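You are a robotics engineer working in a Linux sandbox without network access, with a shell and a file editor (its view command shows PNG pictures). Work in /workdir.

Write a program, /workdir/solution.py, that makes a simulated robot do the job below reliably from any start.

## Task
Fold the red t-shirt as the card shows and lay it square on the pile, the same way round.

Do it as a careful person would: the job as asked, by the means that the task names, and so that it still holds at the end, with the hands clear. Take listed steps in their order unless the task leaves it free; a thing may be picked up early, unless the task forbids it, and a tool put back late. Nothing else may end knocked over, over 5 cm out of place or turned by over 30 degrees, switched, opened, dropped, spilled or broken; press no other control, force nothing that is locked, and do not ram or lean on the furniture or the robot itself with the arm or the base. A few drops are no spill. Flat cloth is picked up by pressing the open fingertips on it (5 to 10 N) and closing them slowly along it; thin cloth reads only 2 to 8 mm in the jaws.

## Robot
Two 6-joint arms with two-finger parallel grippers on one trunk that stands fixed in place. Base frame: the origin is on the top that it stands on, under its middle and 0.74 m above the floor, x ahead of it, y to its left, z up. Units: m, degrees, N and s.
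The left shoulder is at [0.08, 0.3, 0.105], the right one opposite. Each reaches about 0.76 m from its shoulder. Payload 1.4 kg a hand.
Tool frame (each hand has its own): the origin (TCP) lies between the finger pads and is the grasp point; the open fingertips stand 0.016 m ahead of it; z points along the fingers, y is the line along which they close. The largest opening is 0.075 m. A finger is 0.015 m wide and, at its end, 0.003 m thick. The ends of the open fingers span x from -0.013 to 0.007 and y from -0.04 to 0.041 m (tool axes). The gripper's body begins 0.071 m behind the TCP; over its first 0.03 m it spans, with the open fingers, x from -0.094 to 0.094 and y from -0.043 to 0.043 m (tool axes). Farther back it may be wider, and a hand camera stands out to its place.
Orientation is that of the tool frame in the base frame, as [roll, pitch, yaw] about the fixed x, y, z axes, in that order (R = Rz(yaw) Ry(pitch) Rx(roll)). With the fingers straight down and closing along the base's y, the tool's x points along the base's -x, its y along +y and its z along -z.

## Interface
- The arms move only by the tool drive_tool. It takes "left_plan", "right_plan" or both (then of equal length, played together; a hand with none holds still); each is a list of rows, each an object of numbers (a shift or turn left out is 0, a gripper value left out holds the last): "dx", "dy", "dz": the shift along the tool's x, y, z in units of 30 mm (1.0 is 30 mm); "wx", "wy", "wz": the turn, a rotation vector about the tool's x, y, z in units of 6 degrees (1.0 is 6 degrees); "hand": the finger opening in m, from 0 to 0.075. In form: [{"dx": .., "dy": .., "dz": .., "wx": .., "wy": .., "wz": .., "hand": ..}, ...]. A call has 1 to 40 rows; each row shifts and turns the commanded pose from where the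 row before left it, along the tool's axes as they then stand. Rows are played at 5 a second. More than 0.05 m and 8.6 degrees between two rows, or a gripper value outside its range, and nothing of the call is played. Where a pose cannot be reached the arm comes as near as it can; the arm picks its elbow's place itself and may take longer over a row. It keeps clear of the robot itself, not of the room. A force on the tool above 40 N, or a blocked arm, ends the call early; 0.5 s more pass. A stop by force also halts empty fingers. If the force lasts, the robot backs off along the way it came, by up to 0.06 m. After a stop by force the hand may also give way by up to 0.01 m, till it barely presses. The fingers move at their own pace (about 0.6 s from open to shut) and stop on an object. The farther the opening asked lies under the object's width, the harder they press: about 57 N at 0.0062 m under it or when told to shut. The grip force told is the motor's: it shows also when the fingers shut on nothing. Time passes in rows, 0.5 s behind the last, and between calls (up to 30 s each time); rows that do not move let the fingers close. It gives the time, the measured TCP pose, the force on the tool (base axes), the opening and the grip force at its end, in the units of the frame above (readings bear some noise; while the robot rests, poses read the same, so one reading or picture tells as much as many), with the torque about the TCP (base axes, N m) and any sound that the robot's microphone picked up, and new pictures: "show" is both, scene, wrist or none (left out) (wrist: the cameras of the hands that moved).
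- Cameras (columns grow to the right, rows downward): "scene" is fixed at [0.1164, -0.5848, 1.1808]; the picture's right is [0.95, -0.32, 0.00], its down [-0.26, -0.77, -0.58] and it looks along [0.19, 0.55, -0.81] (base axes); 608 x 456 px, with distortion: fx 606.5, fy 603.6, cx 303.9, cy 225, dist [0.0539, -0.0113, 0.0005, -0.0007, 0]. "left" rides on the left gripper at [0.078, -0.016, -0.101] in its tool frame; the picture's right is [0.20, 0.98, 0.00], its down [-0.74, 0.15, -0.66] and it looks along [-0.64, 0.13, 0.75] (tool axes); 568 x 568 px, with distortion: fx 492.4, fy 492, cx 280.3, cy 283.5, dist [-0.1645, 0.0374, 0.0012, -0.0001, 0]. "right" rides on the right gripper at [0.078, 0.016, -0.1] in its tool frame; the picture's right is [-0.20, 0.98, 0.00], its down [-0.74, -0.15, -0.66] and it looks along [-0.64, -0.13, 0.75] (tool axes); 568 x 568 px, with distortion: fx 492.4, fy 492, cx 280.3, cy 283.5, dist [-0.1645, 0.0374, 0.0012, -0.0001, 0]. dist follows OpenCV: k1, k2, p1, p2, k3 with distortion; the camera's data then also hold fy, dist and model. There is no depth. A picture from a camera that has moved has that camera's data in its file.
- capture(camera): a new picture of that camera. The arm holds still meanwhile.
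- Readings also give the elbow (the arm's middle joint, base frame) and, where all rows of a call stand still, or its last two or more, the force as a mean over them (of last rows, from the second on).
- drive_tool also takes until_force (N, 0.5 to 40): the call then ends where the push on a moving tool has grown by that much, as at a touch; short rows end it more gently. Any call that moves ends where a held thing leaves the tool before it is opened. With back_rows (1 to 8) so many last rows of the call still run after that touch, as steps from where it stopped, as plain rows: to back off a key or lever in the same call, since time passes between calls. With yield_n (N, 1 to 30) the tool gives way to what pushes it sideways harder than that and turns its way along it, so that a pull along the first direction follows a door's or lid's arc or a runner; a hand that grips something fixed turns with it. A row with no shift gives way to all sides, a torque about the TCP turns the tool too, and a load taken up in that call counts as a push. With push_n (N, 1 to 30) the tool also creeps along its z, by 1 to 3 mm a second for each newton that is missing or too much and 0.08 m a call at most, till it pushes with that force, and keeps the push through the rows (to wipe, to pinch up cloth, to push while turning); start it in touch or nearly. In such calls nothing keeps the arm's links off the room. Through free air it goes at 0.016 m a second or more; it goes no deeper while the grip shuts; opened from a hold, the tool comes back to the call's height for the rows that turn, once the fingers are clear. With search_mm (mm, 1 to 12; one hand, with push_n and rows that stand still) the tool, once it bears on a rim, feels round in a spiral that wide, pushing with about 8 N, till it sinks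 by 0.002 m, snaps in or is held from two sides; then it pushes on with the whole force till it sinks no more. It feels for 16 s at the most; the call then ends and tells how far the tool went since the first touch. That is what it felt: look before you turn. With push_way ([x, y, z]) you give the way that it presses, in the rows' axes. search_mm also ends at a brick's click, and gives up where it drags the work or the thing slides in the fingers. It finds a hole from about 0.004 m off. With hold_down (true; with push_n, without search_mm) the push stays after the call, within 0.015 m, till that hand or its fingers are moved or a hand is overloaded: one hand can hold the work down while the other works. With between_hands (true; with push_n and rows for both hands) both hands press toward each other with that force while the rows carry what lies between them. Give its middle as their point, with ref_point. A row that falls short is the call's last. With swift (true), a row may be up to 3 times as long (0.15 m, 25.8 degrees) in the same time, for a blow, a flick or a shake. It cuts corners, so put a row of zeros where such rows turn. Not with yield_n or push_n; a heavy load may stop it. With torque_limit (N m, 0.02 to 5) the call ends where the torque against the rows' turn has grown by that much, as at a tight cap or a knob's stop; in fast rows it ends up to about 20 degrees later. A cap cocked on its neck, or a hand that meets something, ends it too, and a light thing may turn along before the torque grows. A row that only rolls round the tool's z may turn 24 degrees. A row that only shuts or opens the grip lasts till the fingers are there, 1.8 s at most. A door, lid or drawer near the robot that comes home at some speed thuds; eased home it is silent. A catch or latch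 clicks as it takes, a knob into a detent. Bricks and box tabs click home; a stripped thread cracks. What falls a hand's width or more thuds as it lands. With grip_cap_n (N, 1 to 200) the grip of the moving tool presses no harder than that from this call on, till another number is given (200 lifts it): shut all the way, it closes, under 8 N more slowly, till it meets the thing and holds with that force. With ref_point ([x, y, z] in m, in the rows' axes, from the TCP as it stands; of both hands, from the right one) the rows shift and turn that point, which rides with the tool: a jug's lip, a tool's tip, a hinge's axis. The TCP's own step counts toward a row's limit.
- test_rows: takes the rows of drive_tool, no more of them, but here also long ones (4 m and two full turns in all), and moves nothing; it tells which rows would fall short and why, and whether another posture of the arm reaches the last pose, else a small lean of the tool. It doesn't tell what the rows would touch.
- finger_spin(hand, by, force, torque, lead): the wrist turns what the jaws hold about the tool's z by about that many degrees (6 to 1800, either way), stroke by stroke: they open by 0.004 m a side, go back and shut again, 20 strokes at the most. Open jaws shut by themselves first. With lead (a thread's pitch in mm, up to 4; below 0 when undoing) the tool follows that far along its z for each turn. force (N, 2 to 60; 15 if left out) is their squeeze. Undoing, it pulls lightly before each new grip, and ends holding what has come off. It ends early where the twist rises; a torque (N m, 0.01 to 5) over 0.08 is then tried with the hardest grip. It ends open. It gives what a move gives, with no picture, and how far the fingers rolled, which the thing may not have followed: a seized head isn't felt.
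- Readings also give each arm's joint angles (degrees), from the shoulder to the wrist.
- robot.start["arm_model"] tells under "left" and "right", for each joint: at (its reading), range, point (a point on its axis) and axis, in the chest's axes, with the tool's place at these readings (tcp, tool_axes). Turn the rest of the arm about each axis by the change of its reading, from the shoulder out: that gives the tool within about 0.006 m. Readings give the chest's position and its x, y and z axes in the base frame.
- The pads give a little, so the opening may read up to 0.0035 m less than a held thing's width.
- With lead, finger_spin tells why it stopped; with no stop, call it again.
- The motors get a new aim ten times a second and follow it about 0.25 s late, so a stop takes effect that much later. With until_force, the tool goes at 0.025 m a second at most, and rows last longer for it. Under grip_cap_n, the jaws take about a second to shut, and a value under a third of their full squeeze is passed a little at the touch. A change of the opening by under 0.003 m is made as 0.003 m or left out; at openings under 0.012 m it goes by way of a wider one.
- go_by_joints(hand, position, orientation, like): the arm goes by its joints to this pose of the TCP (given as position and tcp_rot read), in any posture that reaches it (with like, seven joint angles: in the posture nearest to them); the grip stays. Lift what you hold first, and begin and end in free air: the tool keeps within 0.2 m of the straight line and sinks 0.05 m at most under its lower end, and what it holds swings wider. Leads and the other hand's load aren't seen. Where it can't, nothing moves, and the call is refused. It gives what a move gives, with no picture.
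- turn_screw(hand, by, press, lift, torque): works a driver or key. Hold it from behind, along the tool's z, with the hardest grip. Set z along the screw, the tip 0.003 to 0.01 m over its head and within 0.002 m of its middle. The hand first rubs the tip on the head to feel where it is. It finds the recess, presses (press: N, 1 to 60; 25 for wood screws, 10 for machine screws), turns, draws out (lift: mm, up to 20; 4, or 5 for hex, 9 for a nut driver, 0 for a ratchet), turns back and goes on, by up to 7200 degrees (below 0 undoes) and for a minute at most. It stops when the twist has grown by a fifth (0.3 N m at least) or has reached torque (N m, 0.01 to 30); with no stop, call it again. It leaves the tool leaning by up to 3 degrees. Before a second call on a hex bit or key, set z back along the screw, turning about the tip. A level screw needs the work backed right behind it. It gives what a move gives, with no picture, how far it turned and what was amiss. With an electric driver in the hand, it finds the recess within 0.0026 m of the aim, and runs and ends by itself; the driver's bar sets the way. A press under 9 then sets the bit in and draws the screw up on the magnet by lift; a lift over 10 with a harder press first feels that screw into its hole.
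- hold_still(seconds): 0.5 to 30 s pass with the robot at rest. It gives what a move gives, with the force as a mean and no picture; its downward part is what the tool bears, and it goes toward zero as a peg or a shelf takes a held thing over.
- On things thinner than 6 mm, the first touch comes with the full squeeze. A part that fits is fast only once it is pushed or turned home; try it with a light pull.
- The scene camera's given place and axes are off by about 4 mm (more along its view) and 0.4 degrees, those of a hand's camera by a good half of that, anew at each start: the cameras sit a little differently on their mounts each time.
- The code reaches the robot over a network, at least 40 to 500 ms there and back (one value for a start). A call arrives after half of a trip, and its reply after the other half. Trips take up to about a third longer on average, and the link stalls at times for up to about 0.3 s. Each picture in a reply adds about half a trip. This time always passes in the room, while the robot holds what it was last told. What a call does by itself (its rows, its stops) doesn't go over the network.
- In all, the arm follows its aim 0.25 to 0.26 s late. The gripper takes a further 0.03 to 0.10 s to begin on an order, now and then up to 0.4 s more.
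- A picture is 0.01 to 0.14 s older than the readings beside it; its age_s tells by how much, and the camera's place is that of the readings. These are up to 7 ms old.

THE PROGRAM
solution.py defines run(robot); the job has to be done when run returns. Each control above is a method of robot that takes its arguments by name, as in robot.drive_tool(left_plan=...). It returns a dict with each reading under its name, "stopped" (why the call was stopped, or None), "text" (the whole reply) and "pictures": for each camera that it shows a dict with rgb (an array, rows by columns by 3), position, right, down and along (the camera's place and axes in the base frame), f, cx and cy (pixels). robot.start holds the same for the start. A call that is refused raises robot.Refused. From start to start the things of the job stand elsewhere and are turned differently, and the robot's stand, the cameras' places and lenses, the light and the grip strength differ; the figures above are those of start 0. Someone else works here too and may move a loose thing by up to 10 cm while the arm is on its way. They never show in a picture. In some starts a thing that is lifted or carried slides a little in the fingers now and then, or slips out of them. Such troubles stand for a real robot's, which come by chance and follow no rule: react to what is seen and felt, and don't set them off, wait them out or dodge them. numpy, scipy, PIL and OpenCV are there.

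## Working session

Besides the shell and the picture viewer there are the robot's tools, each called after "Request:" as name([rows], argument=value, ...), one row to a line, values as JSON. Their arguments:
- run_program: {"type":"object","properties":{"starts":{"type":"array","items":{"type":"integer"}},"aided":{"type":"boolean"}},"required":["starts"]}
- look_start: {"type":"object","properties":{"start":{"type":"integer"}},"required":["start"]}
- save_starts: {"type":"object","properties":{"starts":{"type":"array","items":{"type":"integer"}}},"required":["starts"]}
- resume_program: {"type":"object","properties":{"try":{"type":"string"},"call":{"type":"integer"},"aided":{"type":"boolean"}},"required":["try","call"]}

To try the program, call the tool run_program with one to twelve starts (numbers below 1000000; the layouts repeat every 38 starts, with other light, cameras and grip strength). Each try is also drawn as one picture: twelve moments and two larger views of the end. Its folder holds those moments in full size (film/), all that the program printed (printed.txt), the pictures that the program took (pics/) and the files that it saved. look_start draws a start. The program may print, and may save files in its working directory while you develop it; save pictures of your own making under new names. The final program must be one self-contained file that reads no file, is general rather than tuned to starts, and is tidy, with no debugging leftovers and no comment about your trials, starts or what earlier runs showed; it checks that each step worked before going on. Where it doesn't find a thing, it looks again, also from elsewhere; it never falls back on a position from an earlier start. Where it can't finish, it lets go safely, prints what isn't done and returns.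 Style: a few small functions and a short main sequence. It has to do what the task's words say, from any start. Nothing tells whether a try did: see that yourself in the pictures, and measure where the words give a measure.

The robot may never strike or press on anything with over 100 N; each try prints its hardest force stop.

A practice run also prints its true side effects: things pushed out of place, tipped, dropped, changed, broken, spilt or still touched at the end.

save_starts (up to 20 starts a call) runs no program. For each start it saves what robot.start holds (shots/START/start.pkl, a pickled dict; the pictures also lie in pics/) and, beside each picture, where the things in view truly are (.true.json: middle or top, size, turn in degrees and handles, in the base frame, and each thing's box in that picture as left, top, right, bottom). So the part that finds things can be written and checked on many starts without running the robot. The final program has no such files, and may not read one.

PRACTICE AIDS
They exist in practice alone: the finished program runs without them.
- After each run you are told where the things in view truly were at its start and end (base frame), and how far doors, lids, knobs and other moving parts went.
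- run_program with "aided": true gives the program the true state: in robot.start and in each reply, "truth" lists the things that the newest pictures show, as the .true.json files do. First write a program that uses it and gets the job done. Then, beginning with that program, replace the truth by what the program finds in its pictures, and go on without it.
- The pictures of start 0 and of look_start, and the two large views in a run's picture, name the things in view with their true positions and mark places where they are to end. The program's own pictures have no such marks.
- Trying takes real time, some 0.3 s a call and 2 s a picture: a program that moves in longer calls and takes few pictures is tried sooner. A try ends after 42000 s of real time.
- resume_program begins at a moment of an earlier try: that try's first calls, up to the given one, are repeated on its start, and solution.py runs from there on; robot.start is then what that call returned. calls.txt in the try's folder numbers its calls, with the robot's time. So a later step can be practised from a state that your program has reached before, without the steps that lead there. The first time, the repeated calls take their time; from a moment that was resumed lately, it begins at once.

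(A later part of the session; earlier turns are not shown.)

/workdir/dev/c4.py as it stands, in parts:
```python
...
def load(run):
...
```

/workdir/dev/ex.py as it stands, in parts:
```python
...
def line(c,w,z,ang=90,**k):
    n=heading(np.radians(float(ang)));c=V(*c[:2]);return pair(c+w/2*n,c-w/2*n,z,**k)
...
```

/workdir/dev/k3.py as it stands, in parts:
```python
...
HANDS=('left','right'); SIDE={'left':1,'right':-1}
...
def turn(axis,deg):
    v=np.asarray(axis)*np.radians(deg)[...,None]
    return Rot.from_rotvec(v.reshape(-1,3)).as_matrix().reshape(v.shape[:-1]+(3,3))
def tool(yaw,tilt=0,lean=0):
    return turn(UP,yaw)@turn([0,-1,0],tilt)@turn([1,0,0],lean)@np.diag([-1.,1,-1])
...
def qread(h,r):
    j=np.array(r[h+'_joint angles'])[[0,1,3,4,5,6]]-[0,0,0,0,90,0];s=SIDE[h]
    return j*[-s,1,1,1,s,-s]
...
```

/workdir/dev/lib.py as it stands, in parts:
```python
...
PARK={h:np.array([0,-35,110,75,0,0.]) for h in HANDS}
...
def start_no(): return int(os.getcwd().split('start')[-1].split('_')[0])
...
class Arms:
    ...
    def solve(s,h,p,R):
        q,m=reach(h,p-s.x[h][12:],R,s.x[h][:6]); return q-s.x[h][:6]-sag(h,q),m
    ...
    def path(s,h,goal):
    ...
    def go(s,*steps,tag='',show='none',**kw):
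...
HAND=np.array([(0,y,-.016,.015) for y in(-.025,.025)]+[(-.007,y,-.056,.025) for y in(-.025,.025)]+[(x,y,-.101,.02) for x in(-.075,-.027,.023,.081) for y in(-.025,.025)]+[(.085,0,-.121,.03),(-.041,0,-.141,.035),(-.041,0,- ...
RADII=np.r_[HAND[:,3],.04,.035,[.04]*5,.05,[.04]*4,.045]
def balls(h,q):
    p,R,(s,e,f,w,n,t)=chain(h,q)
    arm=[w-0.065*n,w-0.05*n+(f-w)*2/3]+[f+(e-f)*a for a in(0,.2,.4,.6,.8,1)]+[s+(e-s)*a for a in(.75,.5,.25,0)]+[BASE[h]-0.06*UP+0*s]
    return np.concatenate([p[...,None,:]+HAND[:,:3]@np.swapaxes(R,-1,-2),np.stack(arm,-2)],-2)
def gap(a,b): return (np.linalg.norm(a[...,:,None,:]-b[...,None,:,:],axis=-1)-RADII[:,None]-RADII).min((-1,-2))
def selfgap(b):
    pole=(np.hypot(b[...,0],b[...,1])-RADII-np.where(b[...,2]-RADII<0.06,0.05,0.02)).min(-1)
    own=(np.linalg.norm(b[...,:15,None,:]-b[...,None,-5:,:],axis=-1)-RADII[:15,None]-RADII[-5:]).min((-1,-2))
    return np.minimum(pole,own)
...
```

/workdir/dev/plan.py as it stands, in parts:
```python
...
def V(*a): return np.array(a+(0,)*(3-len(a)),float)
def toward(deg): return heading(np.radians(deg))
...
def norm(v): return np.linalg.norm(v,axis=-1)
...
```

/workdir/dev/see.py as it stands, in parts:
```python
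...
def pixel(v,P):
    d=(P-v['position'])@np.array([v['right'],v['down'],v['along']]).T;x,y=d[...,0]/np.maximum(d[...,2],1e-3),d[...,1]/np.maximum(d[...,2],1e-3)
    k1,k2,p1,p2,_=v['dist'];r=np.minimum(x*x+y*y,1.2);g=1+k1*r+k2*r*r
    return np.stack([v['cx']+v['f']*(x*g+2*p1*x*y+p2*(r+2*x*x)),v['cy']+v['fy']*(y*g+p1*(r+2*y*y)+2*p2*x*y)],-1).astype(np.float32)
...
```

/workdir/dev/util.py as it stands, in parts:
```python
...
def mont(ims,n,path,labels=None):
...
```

View /workdir/tmp/t.png

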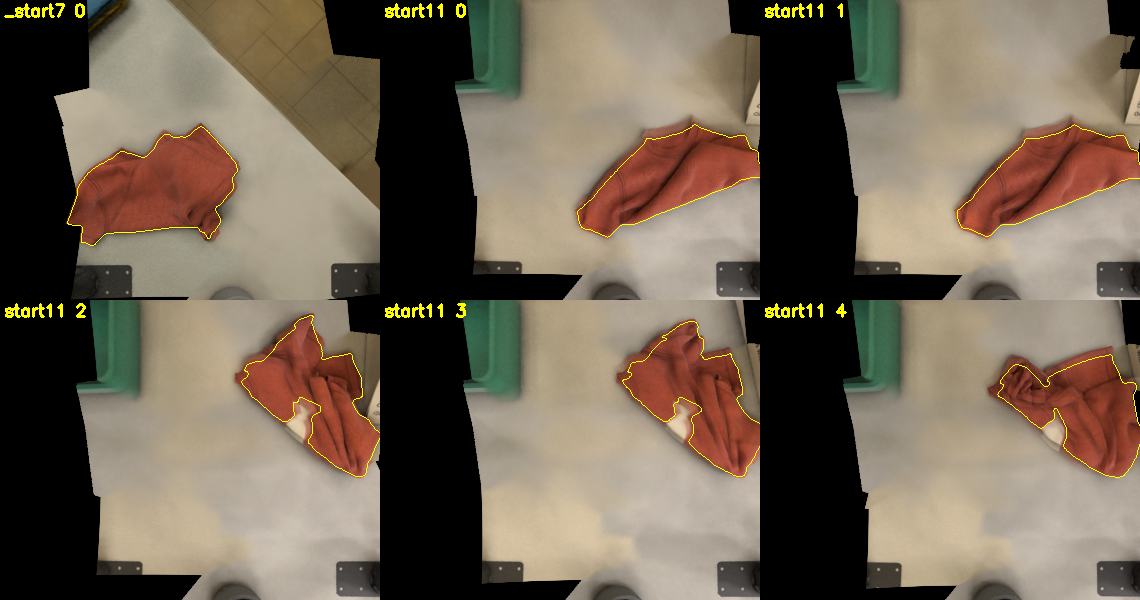

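```bash
cd /workdir/dev; python3 - <<'E'
from util import *
import pickle
ims=[];lab=[]
for s in(7,11,18):
    L=pickle.load(open(f'/workdir/runs/012_start{s}/log.pkl','rb'))
    for i,c in((25,'left'),(27,'left'),(25,'right'),(27,'right')):
        ims.append(cv2.resize(L[i][1]['pictures'][c]['rgb'],(285,285),interpolation=cv2.INTER_AREA));lab.append(f'{s} {i}{c[0]}')
for s,f in((7,'09'),(7,'10'),(11,'03'),(18,'03')):
    import glob
    p=glob.glob(f'/workdir/runs/012_start{s}/film/{f}*')[0];im=cv2.imread(p)[...,::-1];ims.append(cv2.resize(im,(285,214),interpolation=cv2.INTER_AREA));lab.append(p[-22:])
mont(ims,4,'/workdir/tmp/t.png',lab)
E
```

```text
(no output)
```

View /workdir/tmp/t.png

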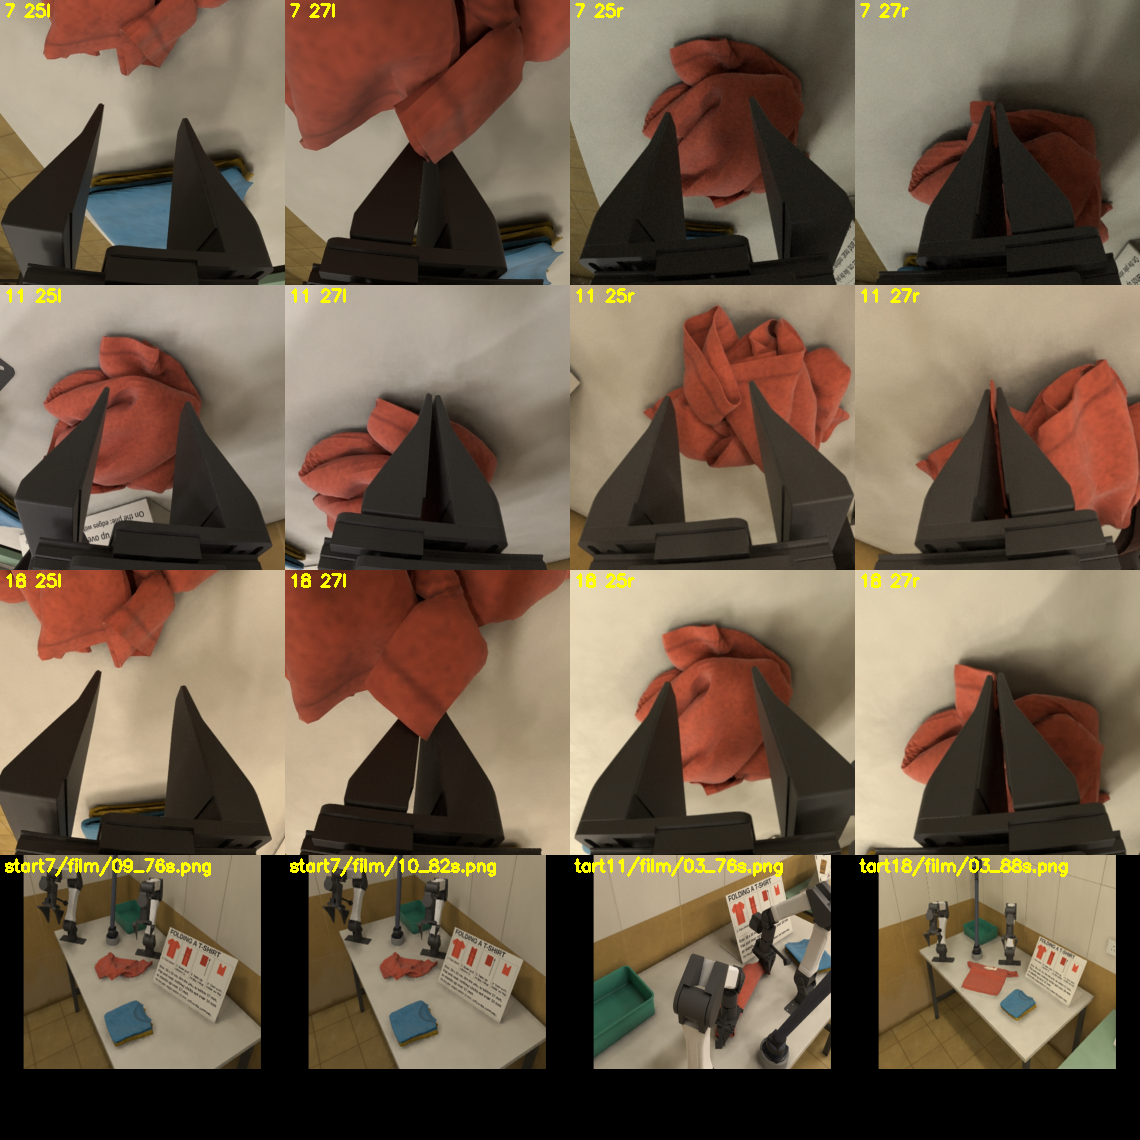

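```bash
cd /workdir/dev; ls ../runs/012_start18/film | tr '\n' ' '; python3 - <<'E'
from util import *
from lib import *
L=pickle.load(open('/workdir/runs/012_start18/log.pkl','rb'))
np.set_printoptions(precision=3,suppress=True,linewidth=150)
for i in(46,47,59,60,72,73):
    r=L[i][1];print(i,L[i][0],[l for l in r['text'].split('\n') if 'lean' in l or 'stopped' in l or 'reach' in l])
    for h in HANDS:
        q=qread(h,r);B=balls(h,q);print('   ',h,q,'goal',L[i][2]['q'][h].round(0),'gap %.3f %.3f'%(selfgap(B),selfgap(balls(h,L[i][2]['q'][h]))),r[h+'_elbow'])
ims=[L[i][1]['pictures']['scene']['rgb'] for i in(46,72)]
ims=[cv2.resize(im[20:300,130:480],None,fx=1.6,fy=1.6) for im in ims]
mont(ims,2,'/workdir/tmp/t.png',['46','72'])
E
```

```text
00_0s.png 01_27s.png 02_67s.png 03_88s.png 04_109s.png 05_136s.png 06_158s.png 07_186s.png 08_212s.png 09_241s.png 10_270s.png 11_282s.png 46 lay []
    left [ -97.6  -23.1  145.1   48.6   17.4 -106. ] goal [ -97.  -22.  146.   50.   16. -105.] gap 0.015 0.018 [0.071, 0.383, 0.3478]
    right [ 95.4 -21.8 152.6  45.6 -24.1 -73.1] goal [ 95. -22. 153.  47. -24. -73.] gap 0.034 0.037 [0.0671, -0.3781, 0.3499]
47 let go ["stopped in row 2 (right hand): the arm was blocked (arm near the robot's body); the commanded pose is now the measured one"]
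    left [ -98.1  -23.1  145.1   48.8   17.5 -106.4] goal [-90. -15. 118.  78.  -0. -99.] gap 0.014 0.009 [0.072, 0.3829, 0.3482]
    right [ 95.3 -21.6 152.9  45.6 -24.1 -73.2] goal [ 84. -34. 130.  79.  -4. -89.] gap 0.034 0.050 [0.067, -0.3771, 0.35]
59 lay []
    left [  9.9 -39.5 156.5  40.9  -9.5 -47. ] goal [ 10. -38. 156.  39.  -7. -47.] gap 0.029 0.032 [-0.0859, 0.2751, 0.3089]
    right [ 81.9   9.7 118.8  59.2  -3.6   2.4] goal [ 82.  10. 120.  61.  -2.   3.] gap 0.025 0.029 [0.069, -0.2362, 0.3651]
60 let go []
    left [ 10.4 -28.8 127.5  75.   -1.9 -44.9] goal [ 11. -29. 127.  76.  -2. -45.] gap 0.044 0.047 [-0.0459, 0.2811, 0.3359]
    right [ 77.9   1.5 106.3  79.7  14.   -1.6] goal [ 78.   1. 106.  79.  14.  -2.] gap 0.038 0.038 [0.066, -0.274, 0.3689]
72 lay []
    left [-26.8 -44.  159.9  40.6   7.9  67.9] goal [-26. -43. 160.  41.   8.  68.] gap 0.039 0.038 [-0.0861, 0.3741, 0.2951]
    right [ 80.6  10.1 120.   61.5  -2.6   8.5] goal [ 81.  10. 120.  61.  -2.   9.] gap 0.030 0.028 [0.0709, -0.234, 0.3648]
73 let go ['the left upper arm leant on something, up to 101 N', 'stopped in row 4 (left hand): the arm was blocked (upper arm on something outside); the commanded pose is now the measured one']
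    left [-30.5 -46.3 158.8  48.8  10.2  64.4] goal [-20. -34. 130.  78.   2.  72.] gap 0.023 0.044 [-0.0869, 0.3871, 0.287]
    right [ 84.4  -8.2 131.7  50.1  -0.2  12.3] goal [ 87.  -2. 107.  78.  -1.  15.] gap 0.022 0.021 [0.058, -0.3171, 0.3661]
```

View /workdir/tmp/t.png

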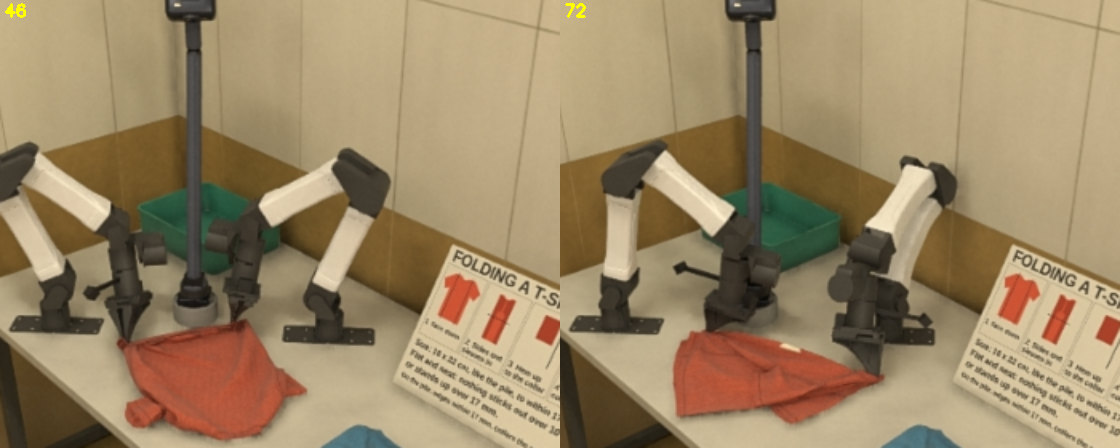

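```bash
cd /workdir/dev; cat util.py | head -40; python3 - <<'E'
from util import *
from see import *
ims=[];lab=[]
for n in range(38):
    if n in(11,26,34): continue
    c=pickle.load(open(f'/workdir/shots/{n}/start.pkl','rb'))['pictures']['scene']
    c={**c,'position':np.array(c['position'])}
    a,b=np.meshgrid(np.linspace(0.55,0.2,140),np.linspace(-0.2,0.7,90),indexing='ij')
    P=a[...,None]*toward(135)+b[...,None]*toward(45)
    im=cv2.remap(c['rgb'],pixel(c,P),None,cv2.INTER_LINEAR)
    im=cv2.resize(im,(160,210))
    for d in(.3,.35,.4,.45): cv2.line(im,(0,int((0.55-d)*600)),(12 if d in(.35,.45) else 25,int((0.55-d)*600)),(0,255,255))
    ims.append(im);lab.append(n)
mont(ims,7,'/workdir/tmp/t.png',lab)
E
```

```text
import numpy as np, cv2, pickle, json
from PIL import Image
def project(cam,P):
    P=np.asarray(P,float)-np.asarray(cam['position'])
    x=P@np.asarray(cam['right']);y=P@np.asarray(cam['down']);z=P@np.asarray(cam['along'])
    zz=np.maximum(z,1e-3);x=x/zz;y=y/zz
    k1,k2,p1,p2,k3=cam['dist'];r2=x*x+y*y
    g=1+k1*r2+k2*r2*r2+k3*r2**3
    u=cam['cx']+cam['f']*(x*g+2*p1*x*y+p2*(r2+2*x*x));v=cam['cy']+cam['fy']*(y*g+p1*(r2+2*y*y)+2*p2*x*y)
    bad=(z<1e-3)|(r2>1.2)
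    return np.stack([np.where(bad,-1e4,u),np.where(bad,-1e4,v)],-1)
def top(cam,xr=(-0.3,0.9),yr=(-0.8,0.9),res=0.003,z=0,grid=0.1):
    xs=np.arange(xr[1],xr[0],-res);ys=np.arange(yr[1],yr[0],-res)
    X,Y=np.meshgrid(xs,ys,indexing='ij')
    uv=project(cam,np.stack([X,Y,np.full_like(X,z)],-1)).astype(np.float32)
    im=cv2.remap(cam['rgb'],uv[...,0],uv[...,1],cv2.INTER_LINEAR)
    if grid:
      for x in np.arange(-1,1,grid):
        for y in np.arange(-1,1,grid):
            cv2.circle(im,(int(round((yr[1]-y)/res)),int(round((xr[1]-x)/res))),3 if abs(x)+abs(y)<1e-6 else 1,(0,255,255),-1)
    return im
def loadpic(p):
    c=json.load(open(p.replace('.png','.json')));c['rgb']=np.array(Image.open(p).convert('RGB'));return c
def mont(ims,n,path,labels=None):
    h=max(i.shape[0] for i in ims);w=max(i.shape[1] for i in ims)
    M=np.zeros((h*((len(ims)+n-1)//n),w*n,3),np.uint8)
    for k,i in enumerate(ims):
        if i.ndim==2:i=np.dstack([i]*3)
        i=np.ascontiguousarray(i).copy()
        if labels is not None: cv2.putText(i,str(labels[k]),(4,16),0,0.55,(255,255,0),2)
        M[h*(k//n):h*(k//n)+i.shape[0],w*(k%n):w*(k%n)+i.shape[1]]=i
    Image.fromarray(M).save(path)
```

View /workdir/tmp/t.png

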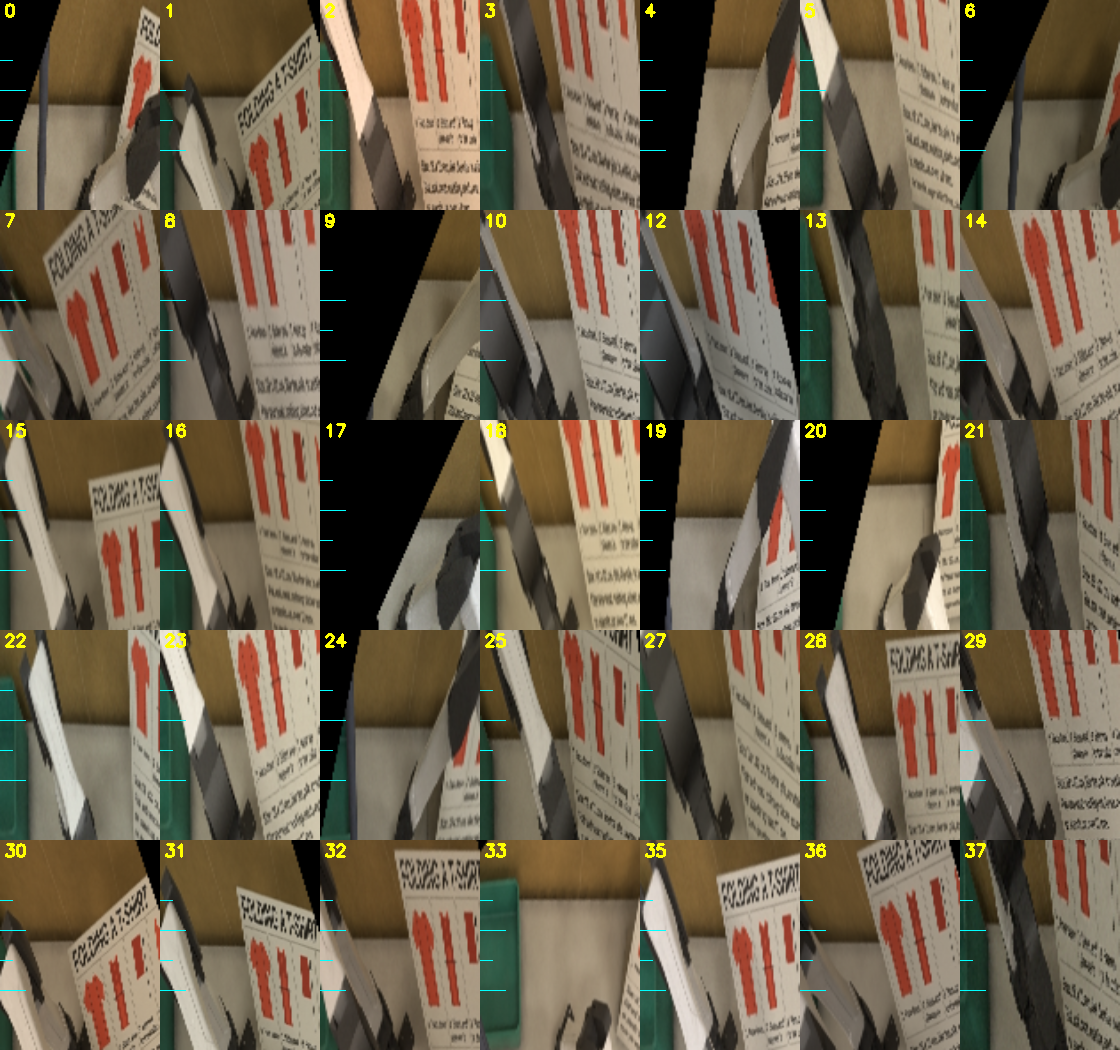

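```bash
cd /workdir/dev; cat > ev.py <<'E'
from lib import *
import sys,glob
np.set_printoptions(precision=3,suppress=True,linewidth=170)
def parts(B):
    pole=(np.hypot(B[:,0],B[:,1])-RADII-np.where(B[:,2]-RADII<0.06,0.05,0.02));own=np.linalg.norm(B[:15,None]-B[None,-5:],axis=-1)-RADII[:15,None]-RADII[-5:]
    return 'pole %.3f(%d) own %.3f%s'%(pole.min(),pole.argmin(),own.min(),tuple(map(int,np.unravel_index(own.argmin(),own.shape))))
for f in sorted(sum([glob.glob(f'/workdir/runs/{a}*/log.pkl') for a in sys.argv[1:]],[])):
    L=pickle.load(open(f,'rb'))
    for i,l in enumerate(L):
        n=[x for x in l[1]['text'].split('\n') if 'meet' in x or 'blocked' in x]
        if n:
            B=[balls(h,qread(h,l[1])) for h in HANDS];d=np.linalg.norm(B[0][:,None]-B[1],axis=-1)-RADII[:,None]-RADII
            print(f.split('/')[-2],i,l[0],n[0][:6],n[0][-75:] if 'meet' in n[0] else n[0][15:90]);print('      L',parts(B[0]),'R',parts(B[1]),'arms %.3f'%d.min(),tuple(map(int,np.unravel_index(d.argmin(),d.shape))))
E
python3 ev.py 009 01 | head -60; python3 - <<'E'
import sys;sys.path.insert(0,'/workdir/dev')
from lib import *
for i,(h,r) in enumerate(zip(HAND,RADII)): print(i,h,end='; ')
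E
```

```text
009_start18 33 lay left h  14: the arm would meet the robot's body; short by 0.012 m and 0.0 degrees)
      L pole 0.211(27) own -0.002(12, 3) R pole 0.170(3) own 0.042(12, 2) arms 0.291 (15, 15)
009_start3 36 lay left h  14: the arm would meet the robot's body; short by 0.006 m and 0.0 degrees)
      L pole 0.211(27) own -0.006(12, 3) R pole 0.170(3) own 0.050(12, 2) arms 0.266 (15, 15)
012_start11 42 down left h (row 3: the arm would meet the other arm; short by 0.014 m and 6.0 degrees)
      L pole 0.141(22) own 0.226(12, 0) R pole 0.211(27) own 0.091(5, 3) arms -0.015 (0, 2)
012_start11 43 close left h (row 2: the arm would meet the other arm; short by 0.014 m and 4.0 degrees)
      L pole 0.141(22) own 0.226(12, 0) R pole 0.211(27) own 0.091(5, 3) arms -0.013 (0, 2)
012_start11 44 lift left h (row 1: the arm would meet the other arm; short by 0.013 m and 2.0 degrees)
      L pole 0.150(22) own 0.222(12, 0) R pole 0.211(27) own 0.112(5, 3) arms -0.009 (0, 2)
012_start11 45 lay right  w 4: the arm would meet the robot's body; short by 0.016 m and 4.0 degrees)
      L pole 0.015(2) own 0.081(5, 3) R pole 0.065(15) own 0.047(7, 3) arms 0.072 (15, 15)
012_start11 46 let go stoppe 2 (right hand): the arm was blocked (arm near the robot's body); the comman
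      L pole 0.014(2) own 0.081(5, 3) R pole 0.065(15) own 0.047(7, 3) arms 0.072 (15, 15)
012_start13 97 raise left h (row 2: the arm would meet the other arm; short by 0.009 m and 3.0 degrees)
      L pole 0.011(11) own 0.201(14, 0) R pole 0.160(11) own 0.112(10, 1) arms -0.017 (15, 12)
012_start16 95 down left h w 5: the arm would meet the robot's body; short by 0.015 m and 2.0 degrees)
      L pole 0.004(20) own 0.193(12, 0) R pole 0.211(27) own 0.204(14, 1) arms 0.014 (15, 25)
012_start18 47 let go stoppe 2 (right hand): the arm was blocked (arm near the robot's body); the comman
      L pole 0.014(2) own 0.076(5, 3) R pole 0.034(15) own 0.054(7, 3) arms 0.082 (15, 15)
012_start18 73 let go stoppe 4 (left hand): the arm was blocked (upper arm on something outside); the co
      L pole 0.211(27) own 0.023(6, 3) R pole 0.022(3) own 0.030(12, 3) arms 0.173 (15, 15)
012_start18 82 down left h (row 1: the arm would meet the other arm; short by 0.014 m and 5.0 degrees)
      L pole 0.190(22) own 0.165(12, 0) R pole 0.200(20) own 0.196(14, 1) arms -0.016 (2, 2)
012_start18 83 close left h  (row 2: the arm would meet the other arm; short by 0.02 m and 6.0 degrees)
      L pole 0.189(22) own 0.163(12, 0) R pole 0.197(20) own 0.196(14, 1) arms -0.018 (0, 2)
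012_start7 30 lay left h  19: the arm would meet the robot's body; short by 0.013 m and 2.0 degrees)
      L pole 0.211(27) own 0.006(12, 3) R pole 0.084(3) own 0.130(12, 1) arms 0.136 (8, 15)
012_start7 31 let go left h ow 2: the arm would meet the robot's body; short by 0.02 m and 3.0 degrees)
      L pole 0.211(27) own 0.005(12, 3) R pole 0.070(3) own 0.126(12, 1) arms 0.134 (25, 15)
0 [ 0.    -0.025 -0.016  0.015]; 1 [ 0.     0.025 -0.016  0.015]; 2 [-0.007 -0.025 -0.056  0.025]; 3 [-0.007  0.025 -0.056  0.025]; 4 [-0.075 -0.025 -0.101  0.02 ]; 5 [-0.075  0.025 -0.101  0.02 ]; 6 [-0.027 -0.025 -0.101  0.02 ]; 7 [-0.027  0.025 -0.101  0.02 ]; 8 [ 0.023 -0.025 -0.101  0.02 ]; 9 [ 0.023  0.025 -0.101  0.02 ]; 10 [ 0.081 -0.025 -0.101  0.02 ]; 11 [ 0.081  0.025 -0.101  0.02 ]; 12 [ 0.085  0.    -0.121  0.03 ]; 13 [-0.041  0.    -0.141  0.035]; 14 [-0.041  0.    -0.181  0.035]; 
```

```bash
cd /workdir; cp solution.py dev/E3.py; cat > solution.py <<'E'
import sys; sys.path.insert(0,'/workdir/dev')
from plan import *
def run(robot):
    A=Arms(robot); n=start_no(); rng=np.random.default_rng(n); out=[]
    mode=n%3
    if mode==2: A.go({h:A.solve(h,V(.28,.14*SIDE[h],.12),tool(0))[0] for h in HANDS})
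    else:
        h=HANDS[mode];A.go({**PARK});A.go({h:A.solve(h,V(.22,.17*SIDE[h],.1),tool(az(h,V(.22,.17*SIDE[h]))))[0]})
    t=time.time()
    while len(out)<500 and time.time()-t<200:
        Q={}
        for h in(HANDS if mode==2 else HANDS[mode:mode+1]):
            if mode==2: p=V(.28,.0,0)+V(rng.uniform(-.12,.12),SIDE[h]*rng.uniform(-.05,.13),rng.uniform(0,.15))
            else: p=BASE[h]*[1,1,0]+rng.uniform(.14,.34)*toward(-SIDE[h]*rng.uniform(-10,105))+UP*rng.uniform(0,.1)
            R=turn(toward(rng.uniform(0,360)),rng.uniform(0,40))@tool(az(h,p)+rng.uniform(-105,105));q,m=ik(h,p,R)
            if m>3: Q[h]=q
        if len(Q)<1+(mode==2): continue
        B={h:balls(h,Q[h]) for h in Q}
        g=gap(*B.values()) if mode==2 else selfgap(*B.values())
        if not -0.03<g<(0.03 if mode==2 else 0.07): continue
        rows={}
        for h in Q:
            (p,R),(p2,S)=A.sent[h],fk(h,Q[h]);d=R.T@(p2-S@TIP-p+R@TIP); w=Rot.from_matrix(R.T@S).as_rotvec(degrees=True)
            rows[h+'_plan']=[dict(zip(('dx','dy','dz','wx','wy','wz'),map(float,np.r_[d/0.03,w/6])))]
        try: r=robot.test_rows(**rows);out.append((Q,r['text']))
        except robot.Refused as e: out.append((Q,'REFUSED '+str(e)))
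    pickle.dump(out,open('probe.pkl','wb'));print(len(out),time.time()-t);print(out[0][1][:400])
E
```

```text
(no output)
```

Request:
run_program(starts=[0,1,2,3,4,5,6,7,8,9,10,14], aided=true)

```text
start 0: the program ran to its end; ended at 52 s after 502 calls; force stops 0; side effects: none; picture: runs/013_start0/film.png
truly, at the start (base frame, m): red t-shirt middle [0.271, 0.147, 0.028], its own corners (two of the hem, then the upper outer ends) [[0.318, 0.102, 0.002], [0.333, 0.192, 0.002], [0.318, 0.231, 0.001], [0.272, 0.053, 0.001]], the middle of its top edge [0.191, 0.211, 0.002], 20% lying open; folded blue t-shirt middle [0.485, 0.324, 0.031], turned 52.0 degrees; folded yellow t-shirt middle [0.477, 0.335, 0.01], turned 49.0 degrees; folding card middle [0.271, 0.591, 0.133], turned 34.0 degrees
truly, at the end (base frame, m): red t-shirt middle [0.271, 0.147, 0.028], its own corners (two of the hem, then the upper outer ends) [[0.318, 0.102, 0.002], [0.333, 0.192, 0.002], [0.318, 0.231, 0.001], [0.272, 0.053, 0.001]], the middle of its top edge [0.191, 0.211, 0.002], 20% lying open; folded blue t-shirt middle [0.485, 0.324, 0.031], turned 52.0 degrees; folded yellow t-shirt middle [0.477, 0.335, 0.01], turned 49.0 degrees; folding card middle [0.271, 0.591, 0.133], turned 34.0 degrees
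1         t=1.6 real=1 rows=5 l[241, 300, 200] e[-1, 2, 2] F[1, -2, 2] o0.0749 r[241, -300, 200] e[-2, -2, 3] F[1, 1, 2] o0.0749
2         t=3.0 real=1 rows=4S l[220, 170, 100] e[2, -1, -1] F[-1, 1, 0] o0.0749
500 72.63821363449097
every row is in reach

start 1: the program ran to its end; ended at 49 s after 502 calls; force stops 0; side effects: none; picture: runs/013_start1/film.png
truly, at the start (base frame, m): red t-shirt middle [0.234, 0.1, 0.028], its own corners (two of the hem, then the upper outer ends) [[0.249, 0.036, 0.002], [0.312, 0.102, 0.002], [0.321, 0.142, 0.001], [0.183, 0.022, 0.001]], the middle of its top edge [0.205, 0.197, 0.002], 20% lying open; folded blue t-shirt middle [0.556, 0.303, 0.031], turned 26.0 degrees; folded yellow t-shirt middle [0.557, 0.314, 0.01], turned 23.0 degrees; folding card middle [0.32, 0.577, 0.133], turned 63.0 degrees
truly, at the end (base frame, m): red t-shirt middle [0.234, 0.1, 0.028], its own corners (two of the hem, then the upper outer ends) [[0.249, 0.036, 0.002], [0.312, 0.102, 0.002], [0.321, 0.142, 0.001], [0.183, 0.022, 0.001]], the middle of its top edge [0.205, 0.197, 0.002], 20% lying open; folding card middle [0.32, 0.577, 0.133], turned 63.0 degrees; folded blue t-shirt middle [0.556, 0.303, 0.031], turned 26.0 degrees; folded yellow t-shirt middle [0.557, 0.314, 0.01], turned 23.0 degrees
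1         t=1.7 real=1 rows=5 l[241, 300, 200] e[-3, -1, 3] F[1, -1, 2] o0.075 r[241, -300, 200] e[-3, 0, 2] F[0, 0, 0] o0.075
2         t=3.1 real=1 rows=4S r[220, -170, 100] e[0, -2, -1] F[0, 0, 1] o0.075
500 70.65642881393433
every row is in reach

start 2: the program ran to its end; ended at 38 s after 501 calls; force stops 0; side effects: none; picture: runs/013_start2/film.png
truly, at the start (base frame, m): red t-shirt middle [0.321, 0.199, 0.028], its own corners (two of the hem, then the upper outer ends) [[0.36, 0.146, 0.002], [0.39, 0.233, 0.002], [0.382, 0.273, 0.001], [0.306, 0.106, 0.001]], the middle of its top edge [0.254, 0.276, 0.002], 20% lying open; folded blue t-shirt middle [0.6, 0.401, 0.031], turned 15.0 degrees; folded yellow t-shirt middle [0.603, 0.409, 0.01], turned 13.0 degrees; folding card middle [0.292, 0.614, 0.133], turned 45.0 degrees
truly, at the end (base frame, m): red t-shirt middle [0.321, 0.199, 0.028], its own corners (two of the hem, then the upper outer ends) [[0.36, 0.146, 0.002], [0.39, 0.233, 0.002], [0.382, 0.273, 0.001], [0.306, 0.106, 0.001]], the middle of its top edge [0.254, 0.276, 0.002], 20% lying open; folded blue t-shirt middle [0.6, 0.401, 0.031], turned 15.0 degrees; folded yellow t-shirt middle [0.603, 0.409, 0.01], turned 13.0 degrees
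1         t=1.7 real=1 rows=5 l[280, 140, 120] e[2, -2, 0] F[2, -1, 1] o0.075 r[280, -140, 120] e[-2, 1, -1] F[4, 1, 2] o0.075
500 79.95446681976318
every row is in reach

start 3: the program ran to its end; ended at 217 s after 502 calls; force stops 0; side effects: none; picture: runs/013_start3/film.png
truly, at the start (base frame, m): red t-shirt middle [0.344, 0.15, 0.028], its own corners (two of the hem, then the upper outer ends) [[0.389, 0.102, 0.002], [0.409, 0.192, 0.002], [0.397, 0.231, 0.001], [0.34, 0.057, 0.001]], the middle of its top edge [0.269, 0.219, 0.002], 21% lying open; folded blue t-shirt middle [0.57, 0.436, 0.031], turned 29.0 degrees; folded yellow t-shirt middle [0.573, 0.448, 0.01], turned 26.0 degrees; folding card middle [0.28, 0.578, 0.133], turned 37.0 degrees
truly, at the end (base frame, m): red t-shirt middle [0.344, 0.15, 0.028], its own corners (two of the hem, then the upper outer ends) [[0.389, 0.102, 0.002], [0.409, 0.192, 0.002], [0.397, 0.231, 0.001], [0.34, 0.057, 0.001]], the middle of its top edge [0.269, 0.219, 0.002], 21% lying open; folding card middle [0.28, 0.578, 0.133], turned 37.0 degrees; folded blue t-shirt middle [0.57, 0.436, 0.031], turned 29.0 degrees
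1         t=1.8 real=1 rows=5 l[241, 300, 200] e[-2, -1, 3] F[0, 0, 2] o0.075 r[241, -300, 200] e[-1, -2, 3] F[0, 1, 2] o0.075
2         t=3.5 real=1 rows=4S l[220, 170, 100] e[-1, 1, -3] F[-1, 2, -1] o0.075
500 154.27447032928467
every row is in reach

start 4: the program ran to its end; ended at 110 s after 502 calls; force stops 0; side effects: none; picture: runs/013_start4/film.png
truly, at the start (base frame, m): red t-shirt middle [0.333, 0.266, 0.028], its own corners (two of the hem, then the upper outer ends) [[0.343, 0.202, 0.002], [0.41, 0.264, 0.002], [0.422, 0.304, 0.001], [0.277, 0.192, 0.001]], the middle of its top edge [0.309, 0.366, 0.002], 20% lying open; folded blue t-shirt middle [0.547, 0.376, 0.031], turned 79.0 degrees; folded yellow t-shirt middle [0.542, 0.387, 0.01], turned 76.0 degrees; folding card middle [0.296, 0.616, 0.133], turned 51.0 degrees
truly, at the end (base frame, m): red t-shirt middle [0.333, 0.266, 0.028], its own corners (two of the hem, then the upper outer ends) [[0.343, 0.202, 0.002], [0.41, 0.264, 0.002], [0.422, 0.304, 0.001], [0.277, 0.192, 0.001]], the middle of its top edge [0.309, 0.366, 0.002], 20% lying open; folding card middle [0.296, 0.616, 0.133], turned 51.0 degrees; folded blue t-shirt middle [0.547, 0.376, 0.031], turned 79.0 degrees; folded yellow t-shirt middle [0.542, 0.387, 0.01], turned 76.0 degrees
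1         t=1.9 real=1 rows=5 l[241, 300, 200] e[-1, -1, 3] F[0, 2, 1] o0.075 r[241, -300, 200] e[-1, -1, 3] F[0, 1, 3] o0.075
2         t=3.4 real=1 rows=4S r[220, -170, 100] e[1, -1, -1] F[0, -2, 0] o0.075
500 101.10576558113098
every row is in reach

start 5: the program ran to its end; ended at 39 s after 501 calls; force stops 0; side effects: none; picture: runs/013_start5/film.png
truly, at the start (base frame, m): red t-shirt middle [0.248, 0.111, 0.028], its own corners (two of the hem, then the upper outer ends) [[0.281, 0.054, 0.002], [0.321, 0.137, 0.002], [0.318, 0.177, 0.001], [0.222, 0.021, 0.001]], the middle of its top edge [0.191, 0.196, 0.002], 20% lying open; folded blue t-shirt middle [0.465, 0.383, 0.031], turned 36.0 degrees; folded yellow t-shirt middle [0.469, 0.4, 0.01], turned 33.0 degrees; folding card middle [0.281, 0.651, 0.133], turned 37.0 degrees
truly, at the end (base frame, m): red t-shirt middle [0.248, 0.111, 0.028], its own corners (two of the hem, then the upper outer ends) [[0.281, 0.054, 0.002], [0.321, 0.137, 0.002], [0.318, 0.177, 0.001], [0.222, 0.021, 0.001]], the middle of its top edge [0.191, 0.196, 0.002], 20% lying open; folded blue t-shirt middle [0.465, 0.383, 0.031], turned 36.0 degrees; folded yellow t-shirt middle [0.469, 0.4, 0.01], turned 33.0 degrees
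1         t=1.6 real=1 rows=5 l[280, 140, 120] e[-3, 0, 1] F[2, 0, 1] o0.075 r[280, -140, 120] e[-4, -1, -3] F[2, 0, 1] o0.075
500 82.04248881340027
right hand would fall short: row 1 (row 1: the arm would meet the other arm; short by 0.029 m and 4.0 degrees; another posture of the arm reaches the last pose)

start 6: the program ran to its end; ended at 130 s after 502 calls; force stops 0; side effects: none; picture: runs/013_start6/film.png
truly, at the start (base frame, m): red t-shirt middle [0.206, 0.139, 0.028], its own corners (two of the hem, then the upper outer ends) [[0.246, 0.087, 0.002], [0.274, 0.175, 0.002], [0.265, 0.215, 0.001], [0.193, 0.046, 0.001]], the middle of its top edge [0.137, 0.214, 0.002], 21% lying open; folded blue t-shirt middle [0.472, 0.217, 0.031], turned 26.0 degrees; folded yellow t-shirt middle [0.474, 0.228, 0.01], turned 23.0 degrees; folding card middle [0.322, 0.592, 0.133], turned 30.0 degrees
truly, at the end (base frame, m): red t-shirt middle [0.206, 0.139, 0.028], its own corners (two of the hem, then the upper outer ends) [[0.246, 0.087, 0.002], [0.274, 0.175, 0.002], [0.265, 0.215, 0.001], [0.193, 0.046, 0.001]], the middle of its top edge [0.137, 0.214, 0.002], 21% lying open; folded blue t-shirt middle [0.472, 0.217, 0.031], turned 26.0 degrees; folded yellow t-shirt middle [0.474, 0.228, 0.01], turned 23.0 degrees; folding card middle [0.322, 0.592, 0.133], turned 30.0 degrees
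1         t=1.7 real=1 rows=5 l[241, 300, 200] e[-4, 2, 3] F[1, -1, 2] o0.075 r[241, -300, 200] e[4, 0, -1] F[0, 1, 0] o0.075
2         t=3.2 real=1 rows=4S l[220, 170, 100] e[2, 2, -3] F[0, 0, 1] o0.075
500 110.43348622322083
every row is in reach

start 7: the program ran to its end; ended at 42 s after 502 calls; force stops 0; side effects: none; picture: runs/013_start7/film.png
truly, at the start (base frame, m): red t-shirt middle [0.363, 0.13, 0.028], its own corners (two of the hem, then the upper outer ends) [[0.384, 0.068, 0.002], [0.44, 0.14, 0.002], [0.446, 0.181, 0.001], [0.319, 0.048, 0.001]], the middle of its top edge [0.325, 0.225, 0.002], 21% lying open; folded blue t-shirt middle [0.622, 0.33, 0.031], turned 41.0 degrees; folded yellow t-shirt middle [0.624, 0.346, 0.01], turned 39.0 degrees; folding card middle [0.316, 0.602, 0.133], turned 64.0 degrees
truly, at the end (base frame, m): red t-shirt middle [0.363, 0.13, 0.028], its own corners (two of the hem, then the upper outer ends) [[0.384, 0.068, 0.002], [0.44, 0.14, 0.002], [0.446, 0.181, 0.001], [0.319, 0.048, 0.001]], the middle of its top edge [0.325, 0.225, 0.002], 21% lying open; folding card middle [0.316, 0.602, 0.133], turned 64.0 degrees; folded blue t-shirt middle [0.622, 0.33, 0.031], turned 41.0 degrees; folded yellow t-shirt middle [0.624, 0.346, 0.01], turned 39.0 degrees
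1         t=1.8 real=1 rows=5 l[241, 300, 200] e[-1, 2, 2] F[1, -3, 2] o0.0749 r[241, -300, 200] e[-2, -1, 2] F[0, 1, 2] o0.0749
2         t=3.4 real=1 rows=4S r[220, -170, 100] e[-1, 1, 0] F[-2, -1, -1] o0.0749
500 64.03827214241028
every row is in reach

start 8: the program ran to its end; ended at 45 s after 501 calls; force stops 0; side effects: none; picture: runs/013_start8/film.png
truly, at the start (base frame, m): red t-shirt middle [0.317, 0.092, 0.028], its own corners (two of the hem, then the upper outer ends) [[0.343, 0.032, 0.002], [0.392, 0.109, 0.002], [0.394, 0.15, 0.001], [0.281, 0.005, 0.001]], the middle of its top edge [0.27, 0.182, 0.002], 20% lying open; folded blue t-shirt middle [0.561, 0.281, 0.031], turned 43.0 degrees; folded yellow t-shirt middle [0.561, 0.295, 0.01], turned 41.0 degrees; folding card middle [0.338, 0.591, 0.133], turned 46.0 degrees
truly, at the end (base frame, m): red t-shirt middle [0.317, 0.092, 0.028], its own corners (two of the hem, then the upper outer ends) [[0.343, 0.032, 0.002], [0.392, 0.109, 0.002], [0.394, 0.15, 0.001], [0.281, 0.005, 0.001]], the middle of its top edge [0.27, 0.182, 0.002], 20% lying open; folded blue t-shirt middle [0.561, 0.281, 0.031], turned 43.0 degrees; folded yellow t-shirt middle [0.561, 0.295, 0.01], turned 41.0 degrees; folding card middle [0.338, 0.591, 0.133], turned 46.0 degrees
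1         t=1.6 real=1 rows=5 l[280, 140, 120] e[-1, -1, -1] F[3, -1, 1] o0.075 r[280, -140, 120] e[-1, 2, 3] F[4, 2, 2] o0.075
500 86.70563411712646
every row is in reach

start 9: the program ran to its end; ended at 35 s after 502 calls; force stops 0; side effects: none; picture: runs/013_start9/film.png
truly, at the start (base frame, m): red t-shirt middle [0.313, 0.262, 0.028], its own corners (two of the hem, then the upper outer ends) [[0.347, 0.206, 0.002], [0.385, 0.289, 0.002], [0.381, 0.33, 0.001], [0.29, 0.171, 0.001]], the middle of its top edge [0.253, 0.345, 0.002], 20% lying open; folded blue t-shirt middle [0.63, 0.43, 0.031], turned 38.0 degrees; folded yellow t-shirt middle [0.634, 0.447, 0.01], turned 36.0 degrees; folding card middle [0.322, 0.608, 0.133], turned 40.0 degrees
truly, at the end (base frame, m): red t-shirt middle [0.313, 0.262, 0.028], its own corners (two of the hem, then the upper outer ends) [[0.347, 0.206, 0.002], [0.385, 0.289, 0.002], [0.381, 0.33, 0.001], [0.29, 0.171, 0.001]], the middle of its top edge [0.253, 0.345, 0.002], 20% lying open; folding card middle [0.322, 0.608, 0.133], turned 40.0 degrees
1         t=1.6 real=1 rows=5 l[241, 300, 200] e[-1, 0, 2] F[1, -1, 2] o0.0751 r[241, -300, 200] e[-2, 1, 2] F[0, 0, 2] o0.0751
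2         t=3.0 real=1 rows=4S l[220, 170, 100] e[0, 0, -3] F[-1, 0, 0] o0.0751
500 59.98896813392639
every row is in reach

start 10: the program ran to its end; ended at 50 s after 502 calls; force stops 0; side effects: none; picture: runs/013_start10/film.png
truly, at the start (base frame, m): red t-shirt middle [0.264, 0.09, 0.028], its own corners (two of the hem, then the upper outer ends) [[0.312, 0.046, 0.002], [0.325, 0.137, 0.002], [0.31, 0.175, 0.001], [0.267, -0.003, 0.001]], the middle of its top edge [0.183, 0.153, 0.002], 20% lying open; folded blue t-shirt middle [0.469, 0.252, 0.031], turned 51.0 degrees; folded yellow t-shirt middle [0.462, 0.265, 0.01], turned 48.0 degrees; folding card middle [0.348, 0.63, 0.133], turned 39.0 degrees
truly, at the end (base frame, m): red t-shirt middle [0.264, 0.09, 0.028], its own corners (two of the hem, then the upper outer ends) [[0.312, 0.046, 0.002], [0.325, 0.137, 0.002], [0.31, 0.175, 0.001], [0.267, -0.003, 0.001]], the middle of its top edge [0.183, 0.153, 0.002], 20% lying open; folded blue t-shirt middle [0.469, 0.252, 0.031], turned 51.0 degrees; folded yellow t-shirt middle [0.462, 0.265, 0.01], turned 48.0 degrees; folding card middle [0.348, 0.63, 0.133], turned 39.0 degrees
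1         t=1.6 real=1 rows=5 l[241, 300, 200] e[-4, 1, 1] F[1, -1, 1] o0.075 r[241, -300, 200] e[0, -2, 4] F[-1, 1, 2] o0.075
2         t=3.0 real=1 rows=4S r[220, -170, 100] e[1, -1, -2] F[-1, -1, 1] o0.075
500 70.19686007499695
right hand would fall short: row 1 (row 1: the arm would meet the robot's body; short by 0.015 m and 3.0 degrees; no clear posture reaches the last pose from here; it does with the tool turned by [-3.0, 13.0, 8.0] degrees about the base axes)

start 14: the program ran to its end; ended at 134 s after 501 calls; force stops 0; side effects: none; picture: runs/013_start14/film.png
truly, at the start (base frame, m): red t-shirt middle [0.273, 0.052, 0.028], its own corners (two of the hem, then the upper outer ends) [[0.28, -0.013, 0.002], [0.351, 0.045, 0.002], [0.365, 0.084, 0.001], [0.213, -0.019, 0.001]], the middle of its top edge [0.256, 0.153, 0.002], 21% lying open; folded blue t-shirt middle [0.502, 0.303, 0.031], turned 53.0 degrees; folded yellow t-shirt middle [0.493, 0.314, 0.01], turned 51.0 degrees; folding card middle [0.352, 0.616, 0.133], turned 56.0 degrees
truly, at the end (base frame, m): red t-shirt middle [0.273, 0.052, 0.028], its own corners (two of the hem, then the upper outer ends) [[0.28, -0.013, 0.002], [0.351, 0.045, 0.002], [0.365, 0.084, 0.001], [0.213, -0.019, 0.001]], the middle of its top edge [0.256, 0.153, 0.002], 21% lying open; folded blue t-shirt middle [0.502, 0.303, 0.031], turned 53.0 degrees; folded yellow t-shirt middle [0.493, 0.314, 0.01], turned 51.0 degrees
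1         t=1.7 real=1 rows=5 l[280, 140, 120] e[-3, 2, -2] F[2, -1, 0] o0.0751 r[280, -140, 120] e[-3, 1, 1] F[2, 1, 2] o0.0751
500 131.49480867385864
every row is in reach
```

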